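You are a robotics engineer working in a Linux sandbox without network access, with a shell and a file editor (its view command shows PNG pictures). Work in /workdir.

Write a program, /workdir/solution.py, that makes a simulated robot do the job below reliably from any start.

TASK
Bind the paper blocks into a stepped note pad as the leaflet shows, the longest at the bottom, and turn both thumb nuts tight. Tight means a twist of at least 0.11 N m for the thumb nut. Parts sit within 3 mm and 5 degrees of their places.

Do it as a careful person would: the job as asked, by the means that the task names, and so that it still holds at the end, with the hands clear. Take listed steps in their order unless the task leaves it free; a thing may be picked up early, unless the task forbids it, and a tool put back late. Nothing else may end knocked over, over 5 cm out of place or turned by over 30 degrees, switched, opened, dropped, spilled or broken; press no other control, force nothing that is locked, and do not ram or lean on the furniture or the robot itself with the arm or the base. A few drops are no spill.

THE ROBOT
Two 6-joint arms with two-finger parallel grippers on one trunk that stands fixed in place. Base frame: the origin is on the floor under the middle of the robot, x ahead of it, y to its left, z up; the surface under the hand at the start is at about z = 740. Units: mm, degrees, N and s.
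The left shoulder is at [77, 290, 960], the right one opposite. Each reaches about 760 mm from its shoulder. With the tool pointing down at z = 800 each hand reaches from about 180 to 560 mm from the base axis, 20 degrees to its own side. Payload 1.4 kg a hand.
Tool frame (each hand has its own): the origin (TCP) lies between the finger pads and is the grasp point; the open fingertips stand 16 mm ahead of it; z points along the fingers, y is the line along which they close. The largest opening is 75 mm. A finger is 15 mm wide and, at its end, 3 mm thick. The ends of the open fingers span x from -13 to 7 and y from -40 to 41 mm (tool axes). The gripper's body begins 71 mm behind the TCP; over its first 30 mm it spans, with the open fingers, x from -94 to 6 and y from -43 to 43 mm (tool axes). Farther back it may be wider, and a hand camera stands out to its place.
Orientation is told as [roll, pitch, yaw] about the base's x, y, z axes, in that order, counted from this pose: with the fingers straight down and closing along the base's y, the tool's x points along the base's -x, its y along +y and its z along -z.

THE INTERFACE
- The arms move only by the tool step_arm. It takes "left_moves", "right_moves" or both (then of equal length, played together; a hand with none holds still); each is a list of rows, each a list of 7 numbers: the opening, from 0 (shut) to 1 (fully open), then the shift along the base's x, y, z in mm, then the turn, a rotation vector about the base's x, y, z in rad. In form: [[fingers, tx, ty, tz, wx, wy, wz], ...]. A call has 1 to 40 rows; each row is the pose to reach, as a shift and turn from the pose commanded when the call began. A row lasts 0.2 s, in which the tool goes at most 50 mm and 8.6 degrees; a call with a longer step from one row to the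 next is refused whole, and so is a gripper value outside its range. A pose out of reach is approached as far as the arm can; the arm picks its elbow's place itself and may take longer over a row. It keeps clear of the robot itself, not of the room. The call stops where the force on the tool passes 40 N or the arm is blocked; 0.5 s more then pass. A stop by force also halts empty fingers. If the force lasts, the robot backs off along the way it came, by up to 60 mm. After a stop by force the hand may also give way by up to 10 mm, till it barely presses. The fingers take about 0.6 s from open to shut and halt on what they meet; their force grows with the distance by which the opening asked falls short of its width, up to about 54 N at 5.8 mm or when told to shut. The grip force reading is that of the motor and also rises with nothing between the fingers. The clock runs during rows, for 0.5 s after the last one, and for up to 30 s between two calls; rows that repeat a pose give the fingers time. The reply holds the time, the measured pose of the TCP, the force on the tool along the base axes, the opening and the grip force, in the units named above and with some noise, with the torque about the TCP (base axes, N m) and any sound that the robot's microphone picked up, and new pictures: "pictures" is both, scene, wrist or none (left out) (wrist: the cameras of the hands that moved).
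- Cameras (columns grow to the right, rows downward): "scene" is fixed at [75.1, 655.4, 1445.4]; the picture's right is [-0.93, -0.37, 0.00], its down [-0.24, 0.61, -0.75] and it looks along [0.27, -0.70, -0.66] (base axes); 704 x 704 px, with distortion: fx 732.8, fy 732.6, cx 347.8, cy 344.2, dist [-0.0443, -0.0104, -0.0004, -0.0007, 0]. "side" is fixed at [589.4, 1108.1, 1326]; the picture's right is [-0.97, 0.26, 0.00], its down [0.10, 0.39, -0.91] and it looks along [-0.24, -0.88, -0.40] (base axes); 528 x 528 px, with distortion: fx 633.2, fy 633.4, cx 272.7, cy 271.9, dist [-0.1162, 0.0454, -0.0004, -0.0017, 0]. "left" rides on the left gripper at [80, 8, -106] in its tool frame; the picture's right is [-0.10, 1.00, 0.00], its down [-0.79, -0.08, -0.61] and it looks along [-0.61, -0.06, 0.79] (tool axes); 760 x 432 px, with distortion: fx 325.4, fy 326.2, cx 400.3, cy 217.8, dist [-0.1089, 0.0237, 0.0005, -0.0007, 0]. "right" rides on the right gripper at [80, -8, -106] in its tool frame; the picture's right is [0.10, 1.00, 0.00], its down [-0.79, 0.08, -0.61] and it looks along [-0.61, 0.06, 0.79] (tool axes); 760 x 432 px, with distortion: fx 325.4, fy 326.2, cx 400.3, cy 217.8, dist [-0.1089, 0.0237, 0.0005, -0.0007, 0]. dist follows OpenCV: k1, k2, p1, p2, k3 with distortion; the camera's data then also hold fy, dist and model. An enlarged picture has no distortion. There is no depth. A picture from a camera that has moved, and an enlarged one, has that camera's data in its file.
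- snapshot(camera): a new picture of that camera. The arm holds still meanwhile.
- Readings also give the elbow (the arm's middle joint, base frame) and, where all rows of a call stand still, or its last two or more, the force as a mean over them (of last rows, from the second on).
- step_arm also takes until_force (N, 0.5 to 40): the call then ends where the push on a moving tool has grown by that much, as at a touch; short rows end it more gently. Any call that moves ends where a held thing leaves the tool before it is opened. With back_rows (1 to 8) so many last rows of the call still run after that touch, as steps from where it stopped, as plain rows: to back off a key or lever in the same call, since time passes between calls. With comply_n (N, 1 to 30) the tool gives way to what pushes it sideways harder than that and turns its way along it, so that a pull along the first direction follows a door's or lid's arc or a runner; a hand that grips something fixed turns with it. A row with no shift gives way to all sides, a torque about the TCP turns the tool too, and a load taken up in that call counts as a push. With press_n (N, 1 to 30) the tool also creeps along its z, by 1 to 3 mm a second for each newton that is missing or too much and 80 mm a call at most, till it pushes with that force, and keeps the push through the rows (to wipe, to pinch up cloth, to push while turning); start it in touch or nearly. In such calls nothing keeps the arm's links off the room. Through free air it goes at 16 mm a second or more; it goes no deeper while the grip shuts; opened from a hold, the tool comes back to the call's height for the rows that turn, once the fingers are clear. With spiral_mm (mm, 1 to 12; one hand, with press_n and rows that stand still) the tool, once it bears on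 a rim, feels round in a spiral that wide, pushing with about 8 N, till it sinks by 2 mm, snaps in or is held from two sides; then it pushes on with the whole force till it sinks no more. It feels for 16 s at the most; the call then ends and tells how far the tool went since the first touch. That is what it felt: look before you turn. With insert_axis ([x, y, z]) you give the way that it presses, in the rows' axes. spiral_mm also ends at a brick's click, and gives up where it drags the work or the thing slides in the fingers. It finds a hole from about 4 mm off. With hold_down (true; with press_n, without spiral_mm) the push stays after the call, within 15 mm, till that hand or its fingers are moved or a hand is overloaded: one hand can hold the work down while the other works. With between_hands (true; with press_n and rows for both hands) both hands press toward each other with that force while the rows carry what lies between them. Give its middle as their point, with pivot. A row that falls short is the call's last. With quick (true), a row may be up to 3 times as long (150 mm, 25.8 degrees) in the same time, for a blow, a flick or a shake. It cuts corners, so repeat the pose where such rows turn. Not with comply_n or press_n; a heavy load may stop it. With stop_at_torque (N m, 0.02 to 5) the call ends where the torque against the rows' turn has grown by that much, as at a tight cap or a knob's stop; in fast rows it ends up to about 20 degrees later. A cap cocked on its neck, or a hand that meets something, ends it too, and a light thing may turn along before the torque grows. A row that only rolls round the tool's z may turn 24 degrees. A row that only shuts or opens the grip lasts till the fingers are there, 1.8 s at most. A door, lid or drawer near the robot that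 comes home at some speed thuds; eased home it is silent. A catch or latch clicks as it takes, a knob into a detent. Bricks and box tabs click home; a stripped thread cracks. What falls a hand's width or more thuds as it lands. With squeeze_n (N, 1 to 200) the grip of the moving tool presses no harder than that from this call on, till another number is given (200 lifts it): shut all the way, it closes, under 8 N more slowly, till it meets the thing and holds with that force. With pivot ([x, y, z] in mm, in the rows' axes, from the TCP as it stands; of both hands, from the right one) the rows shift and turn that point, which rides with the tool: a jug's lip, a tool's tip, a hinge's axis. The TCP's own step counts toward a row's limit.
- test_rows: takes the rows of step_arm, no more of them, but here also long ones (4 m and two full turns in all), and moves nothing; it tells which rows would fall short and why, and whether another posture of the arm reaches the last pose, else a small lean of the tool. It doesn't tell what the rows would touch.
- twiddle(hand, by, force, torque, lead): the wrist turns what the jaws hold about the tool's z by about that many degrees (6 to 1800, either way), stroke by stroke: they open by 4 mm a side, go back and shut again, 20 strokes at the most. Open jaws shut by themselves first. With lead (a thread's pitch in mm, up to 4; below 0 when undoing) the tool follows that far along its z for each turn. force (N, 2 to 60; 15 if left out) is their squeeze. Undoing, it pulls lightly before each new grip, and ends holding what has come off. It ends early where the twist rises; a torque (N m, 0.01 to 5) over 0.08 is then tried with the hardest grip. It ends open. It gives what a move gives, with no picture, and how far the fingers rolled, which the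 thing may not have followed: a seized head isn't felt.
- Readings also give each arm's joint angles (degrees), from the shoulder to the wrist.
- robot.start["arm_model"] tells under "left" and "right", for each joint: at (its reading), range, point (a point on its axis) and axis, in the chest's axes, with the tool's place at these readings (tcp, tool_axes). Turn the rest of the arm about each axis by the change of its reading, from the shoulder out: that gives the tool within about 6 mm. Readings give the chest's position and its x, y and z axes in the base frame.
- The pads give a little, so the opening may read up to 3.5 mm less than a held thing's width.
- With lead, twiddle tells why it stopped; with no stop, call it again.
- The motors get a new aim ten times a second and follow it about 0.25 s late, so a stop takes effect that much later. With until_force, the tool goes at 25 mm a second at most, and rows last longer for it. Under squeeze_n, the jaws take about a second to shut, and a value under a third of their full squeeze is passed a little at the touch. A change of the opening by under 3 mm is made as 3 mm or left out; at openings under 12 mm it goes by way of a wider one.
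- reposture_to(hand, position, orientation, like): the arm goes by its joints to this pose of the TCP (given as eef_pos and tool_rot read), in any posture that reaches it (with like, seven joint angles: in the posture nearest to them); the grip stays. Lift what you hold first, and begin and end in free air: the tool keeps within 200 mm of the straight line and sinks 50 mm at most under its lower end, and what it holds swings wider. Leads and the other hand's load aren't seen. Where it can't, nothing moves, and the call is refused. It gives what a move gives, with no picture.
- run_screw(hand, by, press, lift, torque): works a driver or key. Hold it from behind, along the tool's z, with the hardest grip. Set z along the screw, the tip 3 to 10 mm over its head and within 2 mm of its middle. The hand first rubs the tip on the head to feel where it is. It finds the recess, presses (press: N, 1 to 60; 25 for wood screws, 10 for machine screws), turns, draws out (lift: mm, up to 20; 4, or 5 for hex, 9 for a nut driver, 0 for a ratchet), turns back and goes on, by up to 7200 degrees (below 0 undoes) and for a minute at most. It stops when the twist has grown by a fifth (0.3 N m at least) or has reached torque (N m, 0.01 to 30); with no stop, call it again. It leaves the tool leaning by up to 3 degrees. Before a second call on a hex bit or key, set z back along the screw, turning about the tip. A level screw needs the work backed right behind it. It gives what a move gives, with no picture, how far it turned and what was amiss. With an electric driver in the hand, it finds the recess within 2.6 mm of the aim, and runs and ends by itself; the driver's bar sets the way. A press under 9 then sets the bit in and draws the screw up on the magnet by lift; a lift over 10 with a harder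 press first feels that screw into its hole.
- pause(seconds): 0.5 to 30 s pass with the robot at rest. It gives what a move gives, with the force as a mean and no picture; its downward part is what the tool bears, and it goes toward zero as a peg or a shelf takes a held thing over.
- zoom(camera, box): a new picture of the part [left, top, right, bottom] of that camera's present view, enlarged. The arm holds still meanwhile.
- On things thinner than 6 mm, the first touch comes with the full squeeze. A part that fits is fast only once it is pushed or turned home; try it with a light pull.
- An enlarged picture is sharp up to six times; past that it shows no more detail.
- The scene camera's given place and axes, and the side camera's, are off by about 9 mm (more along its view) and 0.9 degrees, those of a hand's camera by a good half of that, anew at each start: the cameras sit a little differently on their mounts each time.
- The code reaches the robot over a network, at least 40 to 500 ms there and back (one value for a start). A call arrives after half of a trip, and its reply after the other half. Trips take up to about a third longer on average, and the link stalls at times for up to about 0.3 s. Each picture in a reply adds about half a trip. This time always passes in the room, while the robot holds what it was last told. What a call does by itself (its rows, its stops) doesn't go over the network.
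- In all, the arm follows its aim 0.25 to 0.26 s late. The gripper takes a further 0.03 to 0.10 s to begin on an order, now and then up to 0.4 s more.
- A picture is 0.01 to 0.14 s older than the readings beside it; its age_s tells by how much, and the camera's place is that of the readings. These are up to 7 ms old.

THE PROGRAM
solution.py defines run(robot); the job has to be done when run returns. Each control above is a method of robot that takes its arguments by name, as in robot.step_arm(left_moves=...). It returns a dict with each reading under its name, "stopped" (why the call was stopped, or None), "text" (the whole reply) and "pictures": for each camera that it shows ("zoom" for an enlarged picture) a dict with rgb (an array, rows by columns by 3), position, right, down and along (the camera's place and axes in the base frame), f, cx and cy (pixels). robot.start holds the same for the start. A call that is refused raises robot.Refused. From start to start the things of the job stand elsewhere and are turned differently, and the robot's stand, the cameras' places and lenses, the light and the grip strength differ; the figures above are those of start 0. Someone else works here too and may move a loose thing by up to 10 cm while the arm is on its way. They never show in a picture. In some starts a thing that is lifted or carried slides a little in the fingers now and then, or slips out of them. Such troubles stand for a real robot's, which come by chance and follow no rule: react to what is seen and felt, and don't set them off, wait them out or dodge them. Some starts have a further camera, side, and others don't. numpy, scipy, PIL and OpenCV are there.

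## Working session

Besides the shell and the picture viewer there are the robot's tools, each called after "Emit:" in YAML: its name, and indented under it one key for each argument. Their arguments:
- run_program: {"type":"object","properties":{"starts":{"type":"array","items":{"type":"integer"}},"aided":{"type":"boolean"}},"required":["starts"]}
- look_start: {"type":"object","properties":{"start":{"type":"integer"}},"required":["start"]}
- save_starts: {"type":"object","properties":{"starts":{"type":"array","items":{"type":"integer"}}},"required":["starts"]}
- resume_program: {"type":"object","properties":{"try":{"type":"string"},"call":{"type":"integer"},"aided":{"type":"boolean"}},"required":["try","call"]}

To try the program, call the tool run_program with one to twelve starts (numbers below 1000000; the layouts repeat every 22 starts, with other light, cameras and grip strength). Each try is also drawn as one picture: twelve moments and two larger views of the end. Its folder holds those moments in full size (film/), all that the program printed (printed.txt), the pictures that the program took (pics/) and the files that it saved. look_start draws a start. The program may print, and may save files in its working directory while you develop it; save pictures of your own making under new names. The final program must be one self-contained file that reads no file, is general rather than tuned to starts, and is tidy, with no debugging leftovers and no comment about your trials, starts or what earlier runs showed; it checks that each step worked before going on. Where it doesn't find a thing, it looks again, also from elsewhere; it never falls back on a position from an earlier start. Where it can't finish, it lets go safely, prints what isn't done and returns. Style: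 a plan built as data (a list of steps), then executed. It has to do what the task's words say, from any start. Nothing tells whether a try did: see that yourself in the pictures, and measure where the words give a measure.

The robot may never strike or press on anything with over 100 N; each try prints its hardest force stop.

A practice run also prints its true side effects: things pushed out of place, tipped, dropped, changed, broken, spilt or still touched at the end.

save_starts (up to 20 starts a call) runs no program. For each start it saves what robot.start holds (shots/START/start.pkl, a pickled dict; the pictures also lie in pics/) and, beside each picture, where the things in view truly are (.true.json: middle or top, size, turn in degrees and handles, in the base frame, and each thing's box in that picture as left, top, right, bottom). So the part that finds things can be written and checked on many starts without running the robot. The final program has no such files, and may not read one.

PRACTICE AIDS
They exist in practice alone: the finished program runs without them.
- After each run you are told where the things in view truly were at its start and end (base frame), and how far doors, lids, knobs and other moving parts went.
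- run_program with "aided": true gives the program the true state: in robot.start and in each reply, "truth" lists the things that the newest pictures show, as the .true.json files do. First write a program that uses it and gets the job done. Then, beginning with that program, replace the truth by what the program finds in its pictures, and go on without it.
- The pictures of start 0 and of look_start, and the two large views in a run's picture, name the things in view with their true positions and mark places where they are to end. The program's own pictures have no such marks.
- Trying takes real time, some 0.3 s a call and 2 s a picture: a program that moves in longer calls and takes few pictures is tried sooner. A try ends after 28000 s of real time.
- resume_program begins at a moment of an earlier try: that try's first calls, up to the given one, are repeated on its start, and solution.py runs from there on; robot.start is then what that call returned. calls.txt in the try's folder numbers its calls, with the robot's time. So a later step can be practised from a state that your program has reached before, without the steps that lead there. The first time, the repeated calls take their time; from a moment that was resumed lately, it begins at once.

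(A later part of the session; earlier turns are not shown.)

```bash
cd /workdir; cat src/a_geom.py src/b_arm.py src/c_view.py
```

```text
from itertools import islice

import cv2
import numpy as np
from scipy import fft
from scipy.optimize import minimize
from scipy.spatial.transform import Rotation

# ---------------------------------------------------------------- geometry

X, Y, Z = np.eye(3)
DOWN = np.diag([-1.0, 1.0, -1.0])           # tool axes at roll = pitch = yaw = 0
inv, norm, rad = np.linalg.inv, np.linalg.norm, np.radians


def rot(vector):
    return cv2.Rodrigues(np.asarray(vector, float))[0]


def rotvec(matrix):
    return Rotation.from_matrix(matrix).as_rotvec()


def frame(axes=np.eye(3), origin=(0, 0, 0)):
    pose = np.eye(4)
    pose[:3, :3], pose[:3, 3] = axes, origin
    return pose


def flat(origin, yaw=0.0):
    return frame(rot(Z * rad(yaw)), origin)


def tool(origin, yaw=0.0, tilt=0.0):
    """Tool pose with the fingers leaning forward by tilt about their closing line."""
    return frame(rot(Z * rad(yaw)) @ rot(-Y * rad(tilt)) @ DOWN, origin)


def twist(x):
    return frame(rot(x[3:6]), x[:3])


def shifted(pose, shift):
    return frame(origin=shift) @ pose


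def apply(pose, points):
    return np.asarray(points, float) @ pose[:3, :3].T + pose[:3, 3]


def spread_out(poses, points):
    """The points under each of the poses."""
    return points @ poses[:, :3, :3].transpose(0, 2, 1) + poses[:, None, :3, 3]


def scattered(pose, steps):
    """The pose moved by each of the steps."""
    poses = np.tile(pose, (len(steps), 1, 1))
    poses[:, :3, :3] = Rotation.from_rotvec(steps[:, 3:]).as_matrix() @ pose[:3, :3]
    poses[:, :3, 3] += steps[:, :3]
    return poses


def grid(*ranges):
    return np.stack(np.meshgrid(*ranges, indexing="ij"), -1).reshape(-1, len(ranges)).astype(float)


def batches(poses):
    return np.array_split(np.array(poses), len(poses) // 500 + 1)


def offset(goal, pose):
    """Shift and rotation vector, in the outer axes, that take pose to goal."""
    return np.r_[goal[:3, 3] - pose[:3, 3], rotvec(goal[:3, :3] @ pose[:3, :3].T)]


def moved(pose, step):
    return frame(rot(step[3:]) @ pose[:3, :3], pose[:3, 3] + step[:3])


def yaw_of(pose):
    """Heading of a pose's y axis from the outer y axis, in degrees."""
    return np.degrees(np.arctan2(-pose[0, 1], pose[1, 1]))


def lean_of(pose):
    return np.degrees(np.arccos(np.clip(pose[2, 2], -1, 1)))


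def wrap(angle, period=360.0):
    return (angle + period / 2) % period - period / 2


# ---------------------------------------------------------------- arms

DECK_FRONT, DECK_TOP = 197, 872         # a hand's camera must keep before or above these, in the base frame
CLEAR_HEIGHT = 85                       # a hand whose TCP is this high passes over the posts and all else


class Trouble(Exception):
    """A step did not work."""


class Arm:
    """One arm, moved in the job frame.

    The readings are off by joint offsets, sag and backlash; a Kalman filter learns these from the
    pictures. Friction makes each joint trail its aim, so the aim is set ahead the way the joint goes;
    a second filter learns by how much.
    """
    JOINTS = [0, 1, 3, 4, 5, 6]
    OFFSET, SAG, BASE, FLANGE, BACKLASH, DRIFT = (slice(6 * k, 6 * k + 6) for k in range(6))
    SPREAD = np.r_[[2.0] * 6, [1.0] * 6, [12.0] * 3, [0.015] * 3, [2.0] * 3, [0.008] * 3, [0.08] * 6, [0.06] * 6]

    def __init__(self, robot, name):
        start, model = robot.start, robot.start["arm_model"][name]
        chest = frame(np.array(start["chest axes"]).T, start["chest position"])
        self.robot, self.name, self.to_job = robot, name, np.eye(4)
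        self.way = 1 if name == "left" else -1
        self.rest = np.array(model["at"])[self.JOINTS]
        self.low, self.high = np.array(model["range"])[self.JOINTS].T
        self.points = apply(chest, np.array(model["point"])[self.JOINTS])
        self.axes = np.array(model["axis"])[self.JOINTS] @ chest[:3, :3].T
        self.axes /= norm(self.axes, axis=1)[:, None]
        self.tip = chest @ frame(rot(rotvec(np.array(model["tool_axes"]).T)), model["tcp"])
        self.errors, self.doubt = np.zeros(len(self.SPREAD)), np.diag(self.SPREAD ** 2)
        self.errors[self.BACKLASH][0] = 0.1
        self.side = np.zeros(6)                     # the way each joint last went, -1 to 1
        self.bias, self.friction = np.zeros(6), np.array([0.12, 0.5, 0.2, 0.22, 0.2, 0.18])
        self.lag_doubt = np.diag(np.r_[[4.0] * 3, [0.01] * 3, 0.3 * self.friction] ** 2)
        self.motors = np.array(start[name + "_joint angles"])[self.JOINTS]
        self.read(start)
        self.command, self.grip = self.read_pose, 1.0
        self.mount = inv(self.read_pose) @ camera_pose(start["pictures"][name])
        self.read_mount = self.mount.copy()

    def chain(self, angles, pose=np.eye(4)):
        axes, points = np.empty((6, 3)), np.empty((6, 3))
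        for k in range(6):
            axes[k], points[k] = pose[:3, :3] @ self.axes[k], apply(pose, self.points[k])
            turn = rot(self.axes[k] * rad(angles[k] - self.rest[k]))
            pose = pose @ frame(turn, self.points[k] - turn @ self.points[k])
        pose = pose @ self.tip
        return pose, rad(np.c_[np.cross(axes, pose[:3, 3] - points), axes].T)

    def loads(self, angles):
        """Roughly how hard the hand's weight turns each joint."""
        pose, jacobian = self.chain(angles)
        return -np.degrees(jacobian[2] + np.cross(jacobian[3:].T, pose[:3, :3] @ (-44, 0, -110))[:, 2]) / 200

    def model(self, angles):
        """True tool pose in the job frame at these link angles, and its Jacobian."""
        e = self.errors
        true = angles + e[self.OFFSET] + e[self.SAG] * self.loads(angles) + e[self.DRIFT]
        pose, jacobian = self.chain(true, self.to_job @ twist(e[self.BASE]))
        return pose @ twist(e[self.FLANGE]), jacobian

    def solve(self, goal, angles=None, model=None, margin=1.5):
        """Joint angles for a pose, and by how much they miss it."""
        angles = (self.angles if angles is None else angles).copy()
        weight = np.array([1, 1, 1, 200, 200, 200])
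        for _ in range(25):
            pose, jacobian = (model or self.model)(angles)
            miss, jacobian = offset(goal, pose) * weight, jacobian * weight[:, None]
            if norm(miss) < 0.02:
                break
            step = np.linalg.solve(jacobian.T @ jacobian + 1e-3 * min(norm(miss), 50) * np.eye(6), jacobian.T @ miss)
            new = np.clip(angles + step / max(1, abs(step).max() / 20), self.low + margin, self.high - margin)
            if abs(new - angles).max() < 0.002:
                break
            angles = new
        return angles, norm(miss)

    @property
    def angles(self):
        return self.motors - self.errors[self.BACKLASH] * self.side

    @property
    def pose(self):
        return self.model(self.angles)[0]

    def clears_deck(self, angles):
        """Whether the camera keeps off the deck that the arms stand on."""
        x, _, z = apply(self.chain(angles)[0], self.read_mount[:3, 3])
        return x > DECK_FRONT or z > DECK_TOP

    def heading_to(self, point):
        """The heading from the shoulder to a point."""
        x, y, _ = point - apply(self.to_job, self.points[0])
        return np.degrees(np.arctan2(y, x))

    def read(self, reply):
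        self.reply = reply
        turn = Rotation.from_euler("xyz", reply[self.name + "_tool_rot"], degrees=True).as_matrix()
        self.opening = reply[self.name + "_opening"]
        self.note(frame(turn @ DOWN, reply[self.name + "_eef_pos"]), np.array(reply[self.name + "_joint angles"])[self.JOINTS])

    def note(self, read_pose, guess):
        """Take in where the motors put the tool; guess: their angles, roughly."""
        self.read_pose = read_pose
        motors = self.solve(read_pose, guess, self.chain, margin=-5)[0]
        keep = np.ones(len(self.SPREAD))
        keep[self.DRIFT] = np.exp(-0.02 - norm(motors - self.motors) / 25)
        self.errors *= keep
        self.doubt = self.doubt * np.outer(keep, keep) + np.diag((1 - keep ** 2) * self.SPREAD ** 2)
        self.motors = motors

    def sensitivity(self):
        """How the tool's pose depends on the errors."""
        pose, jacobian = self.model(self.angles)
        base, turn = self.to_job, pose[:3, :3]
        swing = np.c_[np.cross(base[:3, :3].T, pose[:3, 3] - base[:3, 3]), base[:3, :3].T].T
        return np.c_[jacobian, jacobian * self.loads(self.angles), np.r_[base[:3, :3], np.zeros((3, 3))], swing,
                     np.kron(np.eye(2), turn), -jacobian * self.side, jacobian]

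    def learn(self, pose, spread):
        """Take in a measured tool pose with its covariance."""
        first = self.errors.copy()
        for _ in range(3):
            slope = self.sensitivity()
            gain = self.doubt @ slope.T @ inv(slope @ self.doubt @ slope.T + spread)
            self.errors = first + gain @ (offset(pose, self.pose) + slope @ (self.errors - first))
        self.doubt -= gain @ slope @ self.doubt
        self.doubt = (self.doubt + self.doubt.T) / 2

    def play(self, path, grip=None, free=True, hold=0, **options):
        """Run through joint angles, one set a row. free: nothing but friction holds the arm back."""
        self.grip = self.grip if grip is None else grip / 75
        start = last = self.angles
        aim, commands = self.motors, [self.command]
        for angles in path:
            going = abs(angles - last) > 0.01
            self.side = np.where(going, np.sign(angles - last), self.side)
            aim = np.where(going, angles + (self.friction + self.errors[self.BACKLASH]) * self.side, aim)
            last, begin = np.where(going, angles, last), commands[-1]
            step = offset(moved(self.chain(aim)[0], self.bias), begin)
            count = int(max(norm(step[:3]) / 49, np.degrees(norm(step[3:])) / 8.4)) + 1
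            commands += [moved(begin, step * (k + 1) / count) for k in range(count)]
        commands += commands[-1:] * hold
        for first in range(1, len(commands), 40):
            rows = [[self.grip, *map(float, offset(pose, self.command))] for pose in commands[first:first + 40]]
            self.read(self.robot.step_arm(**{self.name + "_moves": rows}, pictures="none", **options))
            self.command = commands[first + len(rows) - 1]
            stopped = self.reply["stopped"] or next((told for key, told in self.reply.items() if "out of reach" in key), None)
            if stopped:
                self.command = moved(self.read_pose, self.bias)
                return stopped
        if free:
            self.learn_lag(last + self.errors[self.BACKLASH] * self.side, last - start)
        return None

    def learn_lag(self, wanted, change):
        """Learn from where the motors came to rest how far the command must lead them."""
        pose, jacobian = self.chain(wanted)
        slid = abs(change) > 0.1
        slope = np.c_[np.eye(6), jacobian * self.side * slid]
        self.lag_doubt[:6, :6] += (0.02 + norm(change) / 60) * np.diag([0.6, 0.6, 1.5] + [0.002] * 3) ** 2
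        noise = np.diag([0.8, 0.8, 1.2] + [0.002] * 3) ** 2 + jacobian * np.where(slid, 0.003, 1.0) @ jacobian.T
        gain = self.lag_doubt @ slope.T @ inv(slope @ self.lag_doubt @ slope.T + noise)
        step = gain @ offset(pose, self.read_pose)
        self.bias, self.friction = self.bias + step[:6], np.clip(self.friction + step[6:], 0.03, 1.5)
        self.lag_doubt -= gain @ slope @ self.lag_doubt

    def fingers(self, opening, pictures="none", **options):
        """Open or shut the fingers, with the arm at rest."""
        self.grip = opening / 75
        self.read(self.robot.step_arm(**{self.name + "_moves": [[self.grip] + [0.0] * 6] * 3}, pictures=pictures, **options))

    def settle(self):
        """Wait till the arm has stopped swaying."""
        for _ in range(4):
            before = self.read_pose
            self.read(self.robot.pause(seconds=0.5))
            if norm((self.read_pose - before)[:3, 3]) < 0.3:
                return

    def glide(self, point, target, dive=0.8, step=0.6, **options):
        """Lower a point that rides with the tool to a target, tipping the tool's nose down by dive degrees.

        The tipping keeps shoulder, elbow and wrist all sliding one way, which makes the move repeatable.
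        """
        path, angles, begin = [], self.angles, apply(self.pose, point)
        count = int(norm(target - begin) / step) + 1
        for part in np.arange(1, count + 1) / count:
            for _ in range(2):
                pose, jacobian = self.model(angles)
                lever = jacobian[:3, :4] + np.cross(jacobian[3:, :4].T, pose[:3, :3] @ point).T
                miss = np.r_[begin + part * (target - begin) - apply(pose, point), part * dive - (angles - self.angles)[1:4].sum()]
                angles = angles + np.r_[np.linalg.solve(np.r_[lever, [[0, 1, 1, 1]]], miss), 0, 0]
            path.append(angles)
        if abs(angles - self.angles)[0] * norm(lever[:, 0]) < 0.25:
            path = [np.r_[self.angles[0], angles[1:]] for angles in path]
        return self.play(path, hold=1, comply_n=30, **options)

    def nose_up(self, goal, point, degrees):
        """The goal, tipped back about a point of the tool so that glides bring it level."""
        axis = self.model(self.solve(goal)[0])[1][3:, 1]
        centre = apply(goal, point)
        return frame(origin=centre) @ frame(rot(-axis / norm(axis) * rad(degrees))) @ frame(origin=-centre) @ goal

    def line(self, goals, step=40.0, turn=7.0):
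        """Joint angles along straight lines through the goals, slowing toward the end."""
        path, pose, angles = [], self.pose, self.angles
        for index, goal in enumerate(goals):
            change = offset(goal, pose)
            count = int(np.ceil(max(norm(change[:3]) / step, np.degrees(norm(change[3:])) / turn, 1e-3)))
            parts = list(np.arange(1, count + 1) / count)
            if index == len(goals) - 1:
                size = max(norm(change[:3]), 300 * norm(change[3:]), 1e-3)
                parts[-1:] = [1 - left / size for left in (8, 2.5, 0.7) if left < 0.6 * size / count] + [1]
            for part in parts:
                angles, miss = self.solve(moved(pose, change * part), angles)
                if miss > (4.0 if part == 1 and index == len(goals) - 1 else 15.0):
                    raise Trouble(f"the {self.name} hand cannot reach there")
                path.append(angles)
            pose = goal
        return path

    def go(self, *goals, step=40.0, turn=7.0, **options):
        """Move through the goals. Returns why the move was stopped, if it was."""
        return self.play(self.line(goals, step, turn), **options)

    def lifted(self, pose):
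        """The pose, raised till the hand passes over the work and its camera over the deck."""
        x, _, z = apply(self.chain(self.solve(pose, self.rest)[0])[0], self.read_mount[:3, 3])
        return shifted(pose, Z * max(CLEAR_HEIGHT - pose[2, 3], DECK_TOP + 15 - z - max(x - DECK_FRONT - 30, 0), 0))

    def route(self, goal):
        """Poses that lead up, straight across, turning the way the joints can, and down to the goal."""
        start, end = self.lifted(self.pose), self.lifted(goal)
        first, last = self.solve(start)[0], self.solve(end, self.rest)[0]
        count = int(max(abs(last - first).max() / 40, norm((end - start)[:3, 3]) / 80)) + 1
        across = [self.lifted(frame(self.model(first + part * (last - first))[0][:3, :3], (start + part * (end - start))[:3, 3]))
                  for part in np.arange(1, count) / count]
        rise, drop = ([high] if low[2, 3] < high[2, 3] else [] for low, high in ((self.pose, start), (goal, end)))
        return rise + across + drop + [goal]


# ---------------------------------------------------------------- pictures

WHITE = (-0.14, 0.24)       # tints are counted from that of the racks' wood


def camera_pose(shot):
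    return frame(rot(rotvec(np.array([shot["right"], shot["down"], shot["along"]]).T)), shot["position"])


class View:
    """A picture with its lens and its camera's pose in the job frame."""

    def __init__(self, shot, pose, cast=(0, 0)):
        self.rgb, self.pose, self.cast = shot["rgb"], pose, cast
        self.focal = np.array([shot["f"], shot.get("fy", shot["f"])], float)
        self.centre = np.array([shot["cx"], shot["cy"]], float)
        self.dist = np.array(shot.get("dist", np.zeros(5)), float)
        self.image = cv2.GaussianBlur(self.rgb.astype(np.float32), (0, 0), 0.7)
        self.free = np.ones(self.rgb.shape[:2], np.uint8)       # zero where the hand is in the way
        self.free[:3] = self.free[-3:] = self.free[:, :3] = self.free[:, -3:] = 0
        self.fields = {}

    def project(self, points, pose=None):
        pose = self.pose if pose is None else pose
        local = (np.asarray(points, float) - pose[:3, 3]) @ pose[:3, :3]
        depth = np.maximum(local[..., 2], 1e-3)
        x, y = local[..., 0] / depth, local[..., 1] / depth
        k1, k2, p1, p2, k3 = self.dist
        r2 = np.minimum(x * x + y * y, 3.0)
        gain = 1 + r2 * (k1 + r2 * (k2 + r2 * k3))
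        bent = np.stack([x * gain + 2 * p1 * x * y + p2 * (r2 + 2 * x * x),
                         y * gain + p1 * (r2 + 2 * y * y) + 2 * p2 * x * y], -1)
        return np.clip(bent * self.focal + self.centre, -2e4, 2e4)

    def sample(self, pixels, image=None, method=cv2.INTER_LINEAR):
        shape = pixels.shape[:-1]
        grid = pixels.reshape(shape[0], -1, 2).astype(np.float32)
        values = cv2.remap(self.image if image is None else image, grid, None, method)
        return values.reshape(shape + values.shape[2:])

    def shows(self, pixels):
        return self.sample(pixels, self.free, cv2.INTER_NEAREST) > 0

    def directions(self, blur):
        """For each pixel, the direction across the edges near it (as a doubled angle) times their clearness."""
        if blur not in self.fields:
            logs = np.log(self.image + 20)
            dx, dy = (cv2.Sobel(logs, -1, k, 1 - k, scale=1 / 8) for k in (1, 0))
            field = np.dstack([(dx * dx - dy * dy).sum(2), (2 * dx * dy).sum(2)])
            field *= (self.free / ((dx * dx + dy * dy).sum(2) + 0.05 ** 2))[..., None]
            self.fields[blur] = cv2.GaussianBlur(field, (0, 0), blur)
        return self.fields[blur]

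    def tints(self):
        """For each pixel, the logs of red and of blue over green, less the camera's colour cast."""
        logs = np.log(self.image + 6)
        return logs[..., ::2] - logs[..., 1:2] - np.float32(self.cast)

    def likeness(self, tint):
        """For each pixel, how like this tint it is (0 to 1), be it under a sheen, and whether it is free."""
        if tint not in self.fields:
            away, paler = self.tints() - np.float32(tint), np.subtract(WHITE, tint) + 1e-6
            away = away - np.clip(away @ paler / (paler @ paler), 0, 0.3)[..., None] * paler
            like = np.exp(-0.5 * (away ** 2).sum(2) / (0.06 + 0.06 * norm(tint)) ** 2)
            self.fields[tint] = np.dstack([like * self.free, self.free]).astype(np.float32)
        return self.fields[tint]

    def cover(self, points, grow=5):
        """Leave out what lies behind the hull of these points."""
        ahead = (points - self.pose[:3, 3]) @ self.pose[:3, 2] > 5
        if ahead.sum() > 2:
            hull = cv2.convexHull(self.project(points[ahead]).astype(np.int32))
            cv2.fillConvexPoly(self.free, hull, 0)
            cv2.polylines(self.free, [hull], True, 0, 2 * grow)


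# An edge is a row of: point, direction, kind.
STEP, RIDGE, DARK_LEFT = 0, 1, 2


def segment(a, b, spacing, kind=STEP, trim=1.0):
    a, b = np.array(a, float), np.array(b, float)
    length = norm(b - a)
    count = max(1, round(length / spacing))
    places = trim + (length - 2 * trim) * (np.arange(count) + 0.5) / count
    return np.c_[a + np.outer(places, b - a) / length, np.tile((b - a) / length, (count, 1)), np.full(count, kind)]


def ring(centre, radius, count):
    angle = (np.arange(count) + 0.5) * 2 * np.pi / count
    out = np.c_[np.cos(angle), np.sin(angle), np.zeros(count)]
    return np.c_[centre + radius * out, np.cross(Z, out), np.full(count, STEP)]


def corners(box):
    return np.array([(x, y, z) for z in box[4:6] for x, y in
                     ((box[0], box[2]), (box[1], box[2]), (box[1], box[3]), (box[0], box[3]))], float)


def box_edges(box, spacing):
    c = corners(box)
    return np.vstack([segment(c[level + k], c[level + (k + 1) % 4], spacing) for level in (0, 4) for k in range(4)])


def flanks(centre, radius, low, high, eye, spacing):
    """The two outlines of an upright cylinder as seen from the eye."""
    toward = np.r_[eye[:2] - centre[:2], 0]
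    lean = min(radius / norm(toward), 0.9)
    toward /= norm(toward)
    places = [np.r_[centre[:2], 0] + radius * (lean * toward + way * np.sqrt(1 - lean ** 2) * np.cross(Z, toward))
              for way in (1, -1)]
    return np.vstack([segment(place + Z * low, place + Z * high, spacing, trim=0.3) for place in places])


def hidden(points, eye, boxes):
    boxes = np.array(boxes, float).reshape(-1, 6)
    sight = eye - points
    sight = np.where(abs(sight) < 1e-6, 1e-6, sight)[:, None]
    a, b = (boxes[:, 0::2] + 0.15 - points[:, None]) / sight, (boxes[:, 1::2] - 0.15 - points[:, None]) / sight
    enter, leave = np.minimum(a, b).max(2), np.maximum(a, b).min(2)
    return ((enter < leave) & (leave > 0) & (enter < 1)).any(1)


def edge_peaks(view, edges, camera, reach):
    """Across each edge: where the picture changes most, and how clearly."""
    at = view.project(edges[:, :3], camera)
    along = view.project(edges[:, :3] + 0.1 * edges[:, 3:6], camera) - at
    along /= norm(along, axis=1)[:, None] + 1e-9
    across, steps = np.c_[-along[:, 1], along[:, 0]], np.arange(-reach - 2, reach + 2.01, 0.5)
    line = at[:, None] + steps[None, :, None] * across[:, None]
    colour = sum(view.sample(line + k * along[:, None], method=cv2.INTER_CUBIC) for k in (-1.5, 0, 1.5)) / 3
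    grey = colour.mean(2)
    level = cv2.blur(grey, (17, 1))[:, 4:-4] + 20
    change = colour[:, 5:-3] - colour[:, 3:-5]
    before, here, after = grey[:, :-8], grey[:, 4:-4], grey[:, 8:]
    ridge = 0.9 * (2 * here - before - after) * (here > np.maximum(before, after))
    kind = edges[:, 6:7]
    response = np.where(kind == STEP, norm(change, axis=2), np.where(kind == RIDGE, ridge, -1.7 * change.mean(2)))
    a, b, c = response[:, :-2], response[:, 1:-1], response[:, 2:]
    peak = (b > a) & (b >= c)
    places = steps[5:-5] + 0.25 * (a - c) / np.where(peak, a - 2 * b + c, -1) * peak
    contrast = b / level[:, 1:-1]
    return at, across, places, peak * (contrast > 0.03) * contrast ** 2 / (contrast ** 2 + 0.08 ** 2)


def fit_edges(sights, pose, prior, widths, expected=None):
    """Fit a body's pose to its edges in some views.

    sights: pairs of a view and the edges (in the body's frame) to look for in it; prior: covariance
    of the pose about the expected one, in the body's frame; widths: search widths in pixels, wide
    to narrow. Returns the pose, the information gained, and the share of edges that were found.
    """
    expected, trust = pose if expected is None else expected, inv(prior)
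    probes = np.array([0.1, 0.1, 0.1, 0.001, 0.001, 0.001])
    for width in widths:
        found = []
        for view, edges in sights:
            camera = inv(pose) @ view.pose
            edges = edges[view.shows(view.project(edges[:, :3], camera))]
            if len(edges):
                at, across, places, weights = edge_peaks(view, edges, camera, int(2.5 * width) + 2)
                slope = [((view.project(edges[:, :3], inv(twist(probe)) @ camera) - at) * across).sum(1)
                         for probe in np.diag(probes)]
                found.append((np.array(slope).T / probes, places, weights))
        if not found:
            return expected, np.zeros((6, 6)), 0.0
        slope, places, weights = map(np.vstack, zip(*found))
        away, change = offset(inv(expected) @ pose, np.eye(4)), np.zeros(6)
        for _ in range(6):
            pull = weights * np.exp(-0.5 * ((places - (slope @ change)[:, None]) / width) ** 2)
            mass = pull.sum(1)
            target, sure = (pull * places).sum(1) / (mass + 1e-9), mass / (mass + 0.15)
            scaled = slope.T * sure / (2 * width) ** 2
            change = np.linalg.solve(scaled @ slope + trust, scaled @ target - trust @ away)
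        pose = pose @ twist(change)
    return pose, scaled @ slope, float(np.mean(sure * (abs(target - slope @ change) < width)))


def edge_scores(view, edges, poses, blur):
    """How well the edges lie along the picture's own edges, for a body at each of many poses."""
    scores, field = [], view.directions(blur)
    for batch in batches(poses):
        at, ahead = (view.project(spread_out(batch, edges[:, :3] + step * edges[:, 3:6])) for step in (0, 0.1))
        dx, dy = np.moveaxis(ahead - at, -1, 0)
        seen = view.sample(at, field)
        scores.append(((seen[..., 0] * (dy * dy - dx * dx) - seen[..., 1] * 2 * dx * dy) / (dx * dx + dy * dy + 1e-12)).mean(1))
    return np.concatenate(scores)


def carried(pose):
    """Matrix that turns a small twist in this pose's own frame into one about the outer origin."""
    turn = pose[:3, :3]
    return np.block([[turn, np.cross(pose[:3, 3], turn.T).T], [np.zeros((3, 3)), turn]])


def spread_of(shift, turn):
    """Covariance of a pose from standard deviations in mm and degrees."""
    return np.diag(np.r_[np.broadcast_to(shift, 3), rad(np.broadcast_to(turn, 3))] ** 2)


# ---------------------------------------------------------------- the gripper as its own camera sees it

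FINGER = np.array([(-47.9, 0.2, -45), (-27.0, 0.2, -15), (-20.0, 0.2, 0), (-5.7, 0.2, 16), (5.2, 0.2, 16),
                   (5.2, 3.0, 16), (4.8, 6.6, -2.9), (4.6, 8.2, -10.8), (3.9, 23.1, -45)])
FINGER_ROOT = np.array([(5, 0, -72), (5, 26, -55), (5, 12, -72), (-60, 0, -60)])
PALM = (-94, 6, -45, 45, -72, -57)


def finger(points, opening, way):
    return (points + Y * opening / 2) * (1, way, 1)


def finger_edges(opening):
    outlines = [finger(FINGER, opening, way)[::way] for way in (1, -1)]
    return np.vstack([segment(a, b, 1.2, DARK_LEFT, 0.6) for line in outlines for a, b in zip(line, line[1:])])


def cover_hand(view, pose, opening):
    for way in (1, -1):
        for points in (FINGER[1:-1], np.r_[FINGER[[0, 1, -2, -1]], FINGER_ROOT, [(5, 0, -12)]]):
            view.cover(apply(pose, finger(points, opening, way)), 4)
    view.cover(apply(pose, corners(PALM)))
```

```bash
cd /workdir; cat src/d_jig.py src/e_hand.py src/f_parts.py
```

```text
# ---------------------------------------------------------------- the jig
# Job frame: origin on the table under the middle of the back board, x toward the posts, z up.

TABLE_HEIGHT = 740
MAT, MAT_TOP, TABLE_FRONT = (-183, 106, -330, 330), 0.85, -203
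RACK, RACK_TOP, RAIL_TOP, RAILS = (-143, 80, 68, 304), 4, 14, (72, 19, -74, -89, -128)
LEAFLET_FOOT, LEAFLET_HALF, LEAFLET_LEAN, WALL = 101.5, 210, rad(27), -488
BOARD = (-72, 72, -30, 30, 0, 8)
POST_X, POST_Y, POST_TOP, POST_RADIUS = 59, 20, 46, 2.4


def jig_boxes():
    boxes = [BOARD]
    for way in (1, -1):
        span = sorted((way * RACK[2], way * RACK[3]))
        boxes += [(*RACK[:2], *span, 0, RACK_TOP)] + [(x - 3, x + 3, *span, RACK_TOP, RAIL_TOP) for x in RAILS]
        boxes += [(-40, 40, *sorted((way * 30.4, way * 41.5)), 0, 7.6), (*sorted((way * 72.4, way * 83.5)), -20, 20, 0, 7.6)]
    return boxes


def jig_lines():
    outline = corners((*MAT, MAT_TOP, MAT_TOP))[:4]
    lines = [box_edges(box, 4 if abs(box[2]) < 60 else 8) for box in JIG_BOXES]
    lines += [segment(outline[k - 1], outline[k], 8) for k in range(4)]
    lines += [segment((TABLE_FRONT, -400, 0), (TABLE_FRONT, 400, 0), 10)]
    lines += [segment((x, -315, MAT_TOP), (x, 315, MAT_TOP), 6, RIDGE) for x in np.arange(-158.4, 93, 50)]
    lines += [segment((-167, y, MAT_TOP), (93, y, MAT_TOP), 6, RIDGE) for y in np.arange(-285.2, 315, 50)]
    lines = np.vstack(lines)
    return lines[(lines[:, 0] < LEAFLET_FOOT) | (abs(lines[:, 1]) > LEAFLET_HALF + 10)]


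JIG_BOXES = jig_boxes()
JIG_LINES = jig_lines()
SURFACES = [(np.eye(4), box) for box in JIG_BOXES + [(*MAT, 0, MAT_TOP)]]
FIXTURES = SURFACES + [(np.eye(4), (POST_X - 3, POST_X + 3, y - 3, y + 3, 0, POST_TOP)) for y in (POST_Y, -POST_Y)]
PAD = [(np.eye(4), (-84, 84, -42, 42, 0, POST_TOP))]


def jig_edges(eye, things=()):
    """The jig's edges that the eye sees past the jig itself and past things, given as (pose, box)."""
    posts = [flanks(np.array([POST_X, y]), POST_RADIUS, 10, 39, eye, 3) for y in (POST_Y, -POST_Y)]
    edges = np.vstack([JIG_LINES] + posts)
    edges = edges[~hidden(edges[:, :3], eye, JIG_BOXES)]
    for pose, box in things:
        grown = np.array(box) + (-1.5, 1.5, -1.5, 1.5, -1, 1)
        edges = edges[~hidden(apply(inv(pose), edges[:, :3]), apply(inv(pose), eye), grown)]
    return edges


def jig_pattern():
    """Points on the jig, each with whether it is wood (or paper) rather than dark mat."""
    x, y = (g.ravel() for g in np.meshgrid(np.arange(-198, 100, 7.0), np.arange(-343, 346, 7.0)))
    raised = np.any([(x > b[0]) & (x < b[1]) & (y > b[2]) & (y < b[3]) for b in JIG_BOXES], 0)
    wood = raised | (x < MAT[0]) | (abs(y) > MAT[3])
    keep = (x < 60) | (abs(y) < RACK[2])
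    return np.c_[x, y, 6.0 * raised][keep], wood[keep] * 1.0


PATTERN, PATTERN_WOOD = jig_pattern()


def pattern_matcher(view, blur, stride=1):
    """A function that tells how well the pattern of wood and mat fits the view, for the jig at each of some poses."""
    colour = cv2.GaussianBlur(view.image, (0, 0), 1) + 8
    vivid = np.ptp(colour, axis=2) / colour.max(2)
    warm = np.maximum((colour[..., 0] - colour[..., 2]) / (colour[..., 0] + colour[..., 2]), vivid - 0.45)
    free = view.free.astype(np.float32)
    warm = cv2.GaussianBlur(warm.clip(-0.2, 0.25) * free, (0, 0), blur) / (cv2.GaussianBlur(free, (0, 0), blur) + 1e-3)
    layers, wood = np.dstack([warm, free]), PATTERN_WOOD[::stride]

    def match(poses):
        points = spread_out(poses, PATTERN[::stride])
        value, seen = np.moveaxis(view.sample(view.project(points), layers), -1, 0)
        weight = seen / np.maximum(((points - view.pose[:3, 3]) ** 2).sum(2), 1)
        weight /= weight.sum(1, keepdims=True) + 1e-12
        a, b = (x - (weight * x).sum(1, keepdims=True) for x in (value, wood))
        ab, aa, bb = ((weight * x).sum(1) for x in (a * b, a * a, b * b))
        return ab / np.sqrt(aa * bb + 1e-9) * np.minimum(1, 2.5 * seen.mean(1))
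    return lambda poses: np.concatenate([match(batch) for batch in batches(poses)])


def guess_jig(views, count=4):
    """The likeliest poses of the jig on the table, from views placed above the table's top."""
    poses = np.array([flat((x, y, 0), yaw) for x in range(340, 641, 20) for y in range(-420, 421, 20)
                      for yaw in range(-60, 61, 10)])
    matchers = [pattern_matcher(view, 5, 7) for view in views]
    scores, guesses = sum(np.maximum(match(poses), 0) ** 2 for match in matchers), []
    steps = np.array([flat((x, y, 0), yaw) for x in range(-15, 16, 5) for y in range(-15, 16, 5) for yaw in range(-8, 9, 2)])
    for _ in range(count):
        best = poses[np.argmax(scores)]
        scores[norm(poses[:, :3, 3] - best[:3, 3], axis=1) < 70] = -1
        near = sum(np.maximum(match(best @ steps), 0) ** 2 for match in matchers)
        guesses.append((near.max(), best @ steps[np.argmax(near)]))
    LOG("jig", None, None, None, *[(round(g[0], 2), np.round(g[1][:2, 3]).tolist(), round(yaw_of(g[1]))) for g in guesses])
    return [pose for _, pose in sorted(guesses, key=lambda guess: -guess[0])]


def align_roughly(view):
    """The jig's pose that best fits its pattern in a view whose camera may be turned and shifted somewhat."""
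    def nudged(pose, x):
        return view.pose @ twist(x) @ inv(view.pose) @ pose

    turns = rad(np.arange(-8, 8.1, 2))
    poses = [nudged(np.eye(4), np.r_[0, 0, 0, a, b, c]) for a in turns for b in turns for c in turns[1:-1]]
    best = poses[np.argmax(pattern_matcher(view, 5, 3)(poses))]
    scale = np.array([4, 4, 4, 0.012, 0.012, 0.012])
    for blur in (4, 2):
        match = pattern_matcher(view, blur)
        fit = minimize(lambda x: 2e-4 * x @ x - match([nudged(best, x * scale)])[0], np.zeros(6), method="Powell",
                       options=dict(xtol=0.05, ftol=1e-3))
        best = nudged(best, fit.x * scale)
    return best


# ---------------------------------------------------------------- an arm with its camera

FOUND = 0.4          # share of a body's edges that must be seen


class Hand(Arm):
    """An arm that finds itself in the job frame with its own camera."""
    cast = (0, 0)           # the tint of the racks' wood in this camera
    part = hold = width = None          # what it holds, that part's pose in the tool's frame, and how wide it is

    def holds(self):
        return self.width - 4.5 < self.opening < self.width + 3

    def play(self, path, *arguments, **options):
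        stopped = super().play(path, *arguments, **options)
        if stopped:
            LOG("stopped", None, None, None, stopped, self.opening, self.pose[:3, 3])
        if self.part and (not self.holds()):
            raise Trouble(f"the {self.part.name} slipped out of the {self.name} hand")
        return stopped

    def move(self, *goals, **options):
        """Move through the goals, which nothing should stop."""
        stopped = self.go(*goals, **options)
        if stopped:
            raise Trouble(f"the {self.name} arm was stopped on its way: {stopped}")

    def let_go(self, rise=50):
        """Open the fingers and rise."""
        self.part = None
        self.fingers(open_for(self.width))
        self.move(shifted(self.pose, Z * rise))

    def swing(self, grip, centre, to, **options):
        """Swing the tool, at this pose in a nut's frame, about the nut's axis to a heading."""
        now = to + wrap(yaw_of(self.pose @ inv(grip)) - to)
        headings = np.linspace(now, to, int(abs(to - now) / 7.5) + 2)[1:]
        return self.go(*[flat(centre, heading) @ grip for heading in headings], turn=8.0, **options)

    def view_of(self, shot):
        pose = self.pose
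        view = View(shot, pose @ self.mount @ inv(self.read_pose @ self.read_mount) @ camera_pose(shot), self.cast)
        cover_hand(view, pose, self.opening)
        return view

    def snapshot(self):
        self.settle()
        shot = self.robot.snapshot(camera=self.name)["pictures"][self.name]
        LOG("  creep", None, None, None, offset(camera_pose(shot) @ inv(self.read_mount), self.read_pose))
        self.note(camera_pose(shot) @ inv(self.read_mount), self.motors)
        return shot

    def enlarge(self, view, points, margin=12):
        """An enlarged picture of where these points lie in the view."""
        pixels = view.project(points)
        size = np.array(view.rgb.shape[1::-1], float)
        middle = (pixels.min(0) + pixels.max(0)) / 2
        half = size / 2 * np.clip(((np.ptp(pixels, axis=0) + 2 * margin) / size).max(), 1 / 6, 1)
        middle = np.clip(middle, half, size - half)
        box = [int(round(v)) for v in (*(middle - half), *(middle + half))]
        return self.robot.zoom(camera=self.name, box=box)["pictures"]["zoom"]

    def close_up(self, view, points, margin=12):
        """An enlarged view of these points, from where the hand still stands."""
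        close = self.view_of(self.enlarge(view, points, margin))
        close.pose = view.pose @ inv(self.pose @ self.mount) @ close.pose
        return close

    def find_fingers(self):
        """Find how the camera sits on the hand, from the outline of the fingers. Returns whether it did."""
        self.fingers(75, pictures="wrist")
        shot = self.reply["pictures"][self.name]
        LOG("mount", None, None, None, self.read_mount[:3, 3], (inv(self.read_pose) @ camera_pose(shot))[:3, 3])
        self.read_mount = inv(self.read_pose) @ camera_pose(shot)
        view, edges = View(shot, self.read_mount), finger_edges(self.opening)
        grey = cv2.GaussianBlur(np.log(view.image.mean(2) + 10), (0, 0), 1.5)
        along = view.project(edges[:, :3] + 0.1 * edges[:, 3:6]) - view.project(edges[:, :3])
        across = 2 * np.c_[-along[:, 1], along[:, 0]] / norm(along, axis=1)[:, None]

        def contrast(pose):
            at = view.project(edges[:, :3], pose)
            return np.clip(view.sample((at - across)[None], grey) - view.sample((at + across)[None], grey), -0.3, 0.5).mean()

        shifts = grid(range(-15, 16), range(-15, 16), range(-18, 19, 4))
        view.pose = max((self.read_mount @ frame(origin=shift) for shift in shifts), key=contrast)
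        prior = carried(view.pose) @ spread_of((5, 5, 8), 0.5) @ carried(view.pose).T
        pose, _, _ = fit_edges([(view, edges)], np.eye(4), prior, (2, 1.5, 1, 0.7))
        close = self.enlarge(view, apply(pose, edges[edges[:, 2] > -20, :3]))
        close = View(close, view.pose @ inv(camera_pose(shot)) @ camera_pose(close))
        pose, _, share = fit_edges([(view, edges), (close, edges)], pose, prior, (2, 1.5, 1.5), np.eye(4))
        LOG("fingers", None, None, None, self.name, share)
        if share > 0.55:
            self.mount = inv(pose) @ view.pose
        return share > 0.55

    def find_cast(self, view):
        pixels = view.project(PATTERN[(PATTERN[:, 2] > 0) & (abs(PATTERN[:, 1]) > RACK[2])])
        self.cast = np.median(view.sample(pixels[None, view.shows(pixels)], view.tints())[0], 0) + view.cast

    def locate(self, shots, things=(), rough=False):
        """Learn where the hand truly is from the jig in its pictures. Returns the views and the share of edges found."""
        views = [self.view_of(shot) for shot in shots]
        pose, slope = self.pose, self.sensitivity()
        to_job = carried(frame(origin=pose[:3, 3]))
        prior = to_job @ (4 * slope @ self.doubt @ slope.T + spread_of(1, 0.2)) @ to_job.T
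        guess = align_roughly(views[0]) if rough else np.eye(4)
        edges = jig_edges(apply(inv(guess), views[0].pose[:3, 3]), things)
        widths = (4, 3, 2, 1.5, 1, 0.7, 0.7)
        fits = [fit_edges([(views[0], edges)], guess, prior, widths, np.eye(4))]
        if fits[0][2] < 0.55:
            fits += [fit_edges([(views[0], edges)], shifted(guess, 5 * way), 4 * prior, (6, 5) + widths, np.eye(4))
                     for way in (0 * X, X, -X, Y, -Y, Z, -Z)]
        seen, information, share = max(fits, key=lambda fit: fit[2])
        if len(views) > 1:
            seen, information, _ = fit_edges([(view, edges) for view in views], seen, prior, widths[3:], np.eye(4))
        if share > FOUND:
            self.learn(inv(seen) @ pose, inv(to_job.T @ information @ to_job + inv(spread_of(50, 20))) + spread_of(0.05, 0.02))
            for view in views:
                view.pose = inv(seen) @ view.pose
        return views, share


# ---------------------------------------------------------------- the parts
# A part's frame: origin in the middle of its underside, x toward its holes, z up.

HOLE_RADIUS, HOLE_INSET, WIDTH, LABEL = 3.25, 10.5, 56, (-26.4, 2.2, -22.3, 22.3)
NUT_RADIUS, NUT_HEIGHT, COLLAR_RADIUS, COLLAR_HEIGHT = 8, 15, 5.5, 5
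NUTS_PLACE = (POST_X - 9, POST_X + 9, -POST_Y - 9, POST_Y + 9, 30, POST_TOP + NUT_HEIGHT + 3)
BRASS, NUT_CORNER = (0.09, -0.56), flat((-2, 0, 5.5))
PLATES = [          # from the bottom up: name, length, thickness, tint, and whether it has a label
    ("purple paper block", 134, 3, (0.08, 0.68)), ("blue paper block", 126, 3, (-0.41, 0.62)),
    ("teal paper block", 118, 3, (-0.72, 0.30)), ("green paper block", 110, 3, (-0.51, -0.04)),
    ("yellow paper block", 102, 3, (0.02, -0.46)), ("orange paper block", 94, 3, (0.32, -0.27)),
    ("red paper block", 86, 3, (0.58, 0.19)), ("pink paper block", 78, 3, (0.19, 0.38)),
    ("front cover", 70, 2, (0.09, -0.12), True), ("binding bar", 22, 5, (0.14, -0.17))]


def rectangle(box, count):
    """The edges round a box's top, with so many points on each."""
    top = corners(box)[4:]
    return np.vstack([segment(top[k - 1], top[k], norm(top[k] - top[k - 1]) / count) for k in range(4)])


class Part:
    pose = None             # where it was last seen
    mounted = False         # whether it is on the posts
    ways = (0,)             # the turns that leave its outline alike but not the part


class Plate(Part):
    """A paper block, the cover or the bar: a flat box with two holes."""
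    squeeze, lean, smooth = 10, 10, True

    def __init__(self, name, length, thickness, tint, label=False):
        self.name, self.length, self.thickness = name, length, thickness
        self.box = (-length / 2, length / 2, -WIDTH / 2, WIDTH / 2, 0, thickness)
        self.two_way = length < WIDTH           # the bar has its holes along its middle
        self.headings, self.ways = (range(0, 180, 6), (0,)) if self.two_way else (range(0, 360, 6), (0, 180))
        self.holes = X * (0 if self.two_way else length / 2 - HOLE_INSET)
        self.spots = self.holes + grid([0], (POST_Y, -POST_Y), [thickness])
        self.marks = np.vstack([ring(spot, HOLE_RADIUS, 64 if self.two_way else 12) for spot in self.spots])
        face = grid(np.linspace(-1, 1, 2 if self.two_way else 7) * (length / 2 - 3.5), np.linspace(-24.5, 24.5, 7), [thickness])
        self.patches = [(tint, face)]
        if label:
            self.marks = np.vstack([self.marks, rectangle((*LABEL, 0, thickness), 8)])
            self.patches = [(tint, face[face[:, 0] > 9]), (WHITE, grid((-20, -5), (-15, -5, 5, 15), [thickness]))]
        self.features = np.split(rectangle(self.box, 12), 4) + [self.marks[::5 if self.two_way else 1]]
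        self.outline = np.vstack(self.features)
        self.around = rectangle(np.add(self.box, (-4, 4, -4, 4, 0, 0)), 6)[:, :3]

    def edges(self, eye):
        edges = np.vstack([box_edges(self.box, 1.5), self.marks])
        return edges[~hidden(edges[:, :3], eye, self.box)]

    def grips(self):
        """Ways to hold it: cost, frame of the fingertips' lowest corner, width held, and turns that leave it alike."""
        if self.two_way:
            return [(cost + dear, flat((0, 0, 0), yaw) @ flat((x, 0, -depth)), width, (0, 180))
                    for dear, yaw, width, x in ((0, 0, WIDTH, -2.5), (0, 180, WIDTH, -2.5), (30, 90, self.length, -3),
                                                (30, -90, self.length, -3))
                    for cost, depth in ((0, 2), (2, -0.7), (25, -2))]
        depths = ((0, 4.5), (25, 1.5), (50, -0.6))
        square = [(cost + 0.25 * abs(x + 4) + 0.5 * max(0, x - self.holes[0] + 25), flat((x, 0, -depth)), WIDTH, (0,))
                  for x in np.arange(-28, 21, 4.0) if x > 6 - self.length / 2 for cost, depth in depths]
        backward = [(cost + 60, flat((x, 0, -depth), 180), WIDTH, (0,)) for x in (-10, 4, 18) for cost, depth in depths]
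        askew = [(90, flat((6 - self.length / 2, 0, -4.5), 12 * way) @ frame(rot(X * rad(6 * way))), WIDTH + 3, (0,)) for way in (1, -1)]
        return square + backward + askew


class Nut(Part):
    """A thumb nut. It is knurled, and so is best measured in pictures that are not enlarged."""
    name, thickness, squeeze, lean, smooth = "thumb nut", NUT_HEIGHT, 25, 0.1, False
    box, holes, spots, headings = (-NUT_RADIUS, NUT_RADIUS, -NUT_RADIUS, NUT_RADIUS, 0, NUT_HEIGHT), np.zeros(3), np.zeros((0, 3)), [0]
    outline = ring(Z * NUT_HEIGHT, NUT_RADIUS - 0.7, 24)
    features = [outline]
    around = ring(Z * 11, NUT_RADIUS + 6, 16)[:, :3]
    patches = [(BRASS, np.vstack([ring(Z * height, radius, 8) for height, radius in ((NUT_HEIGHT, 4.5), (7, 4))])[:, :3])]

    def grips(self):
        return [(abs(yaw) / 15, flat((0, 0, 0), yaw) @ NUT_CORNER, 2 * NUT_RADIUS, (-yaw,)) for yaw in range(-120, 121, 15)]

    def edges(self, eye):
        rims = np.vstack([ring(np.zeros(3), COLLAR_RADIUS, 36), ring(Z * COLLAR_HEIGHT, NUT_RADIUS - 0.15, 48)])
        edges = np.vstack([rims[((eye - rims[:, :3]) * rims[:, :3] * (1, 1, 0)).sum(1) > 0],
                           flanks(np.zeros(3), COLLAR_RADIUS, 0, COLLAR_HEIGHT, eye, 0.7)])
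        sight = eye - edges[:, :3]
        under = edges[:, :2] + sight[:, :2] * (COLLAR_HEIGHT - edges[:, 2:3]) / np.maximum(sight[:, 2:], 1e-3)
        return np.vstack([edges[norm(under, axis=1) > NUT_RADIUS - 0.3], ring(Z * NUT_HEIGHT, NUT_RADIUS - 0.7, 48),
                          flanks(np.zeros(3), NUT_RADIUS - 0.1, COLLAR_HEIGHT, NUT_HEIGHT - 1, eye, 1)])


def fit_part(part, views, pose, prior, widths=(3, 2, 1.5, 1), expected=None):
    """Fit a part's pose to views. Returns the pose and the share of its edges that were found."""
    sights = [(view, part.edges(apply(inv(pose), view.pose[:3, 3]))) for view in views]
    pose, _, share = fit_edges(sights, pose, prior, widths, expected)
    return pose, share


def fit_held(part, views, tool_pose, hold, slack):
    """Fit a part that lies between the fingers and may have slid or tipped there by about slack (mm, degrees)."""
    slides, tips = np.linspace(-slack, slack, 13), rad(np.linspace(-slack, slack, 7))
    poses = [tool_pose @ frame(rot(Y * tip), TIP + (x, 0, z)) @ shifted(hold, -TIP) for x in slides for z in slides for tip in tips]
    edges = part.edges(apply(inv(tool_pose @ hold), views[0].pose[:3, 3]))[::2]
    scores = sum(edge_scores(view, edges, poses, slack / 4 * (1 + 2 * k)) for k, view in enumerate(views))
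    starts = [tool_pose @ hold] + [poses[k] for k in np.argsort(-scores)[:4]]
    axes = np.kron(np.eye(2), hold[:3, :3])
    prior = axes.T @ spread_of((slack, 0.6, slack), (1.2, slack, 1.2)) @ axes
    return max((fit_part(part, views, start, prior, (4, 3, 2, 1.5, 1)) for start in starts), key=lambda fit: fit[1])
```

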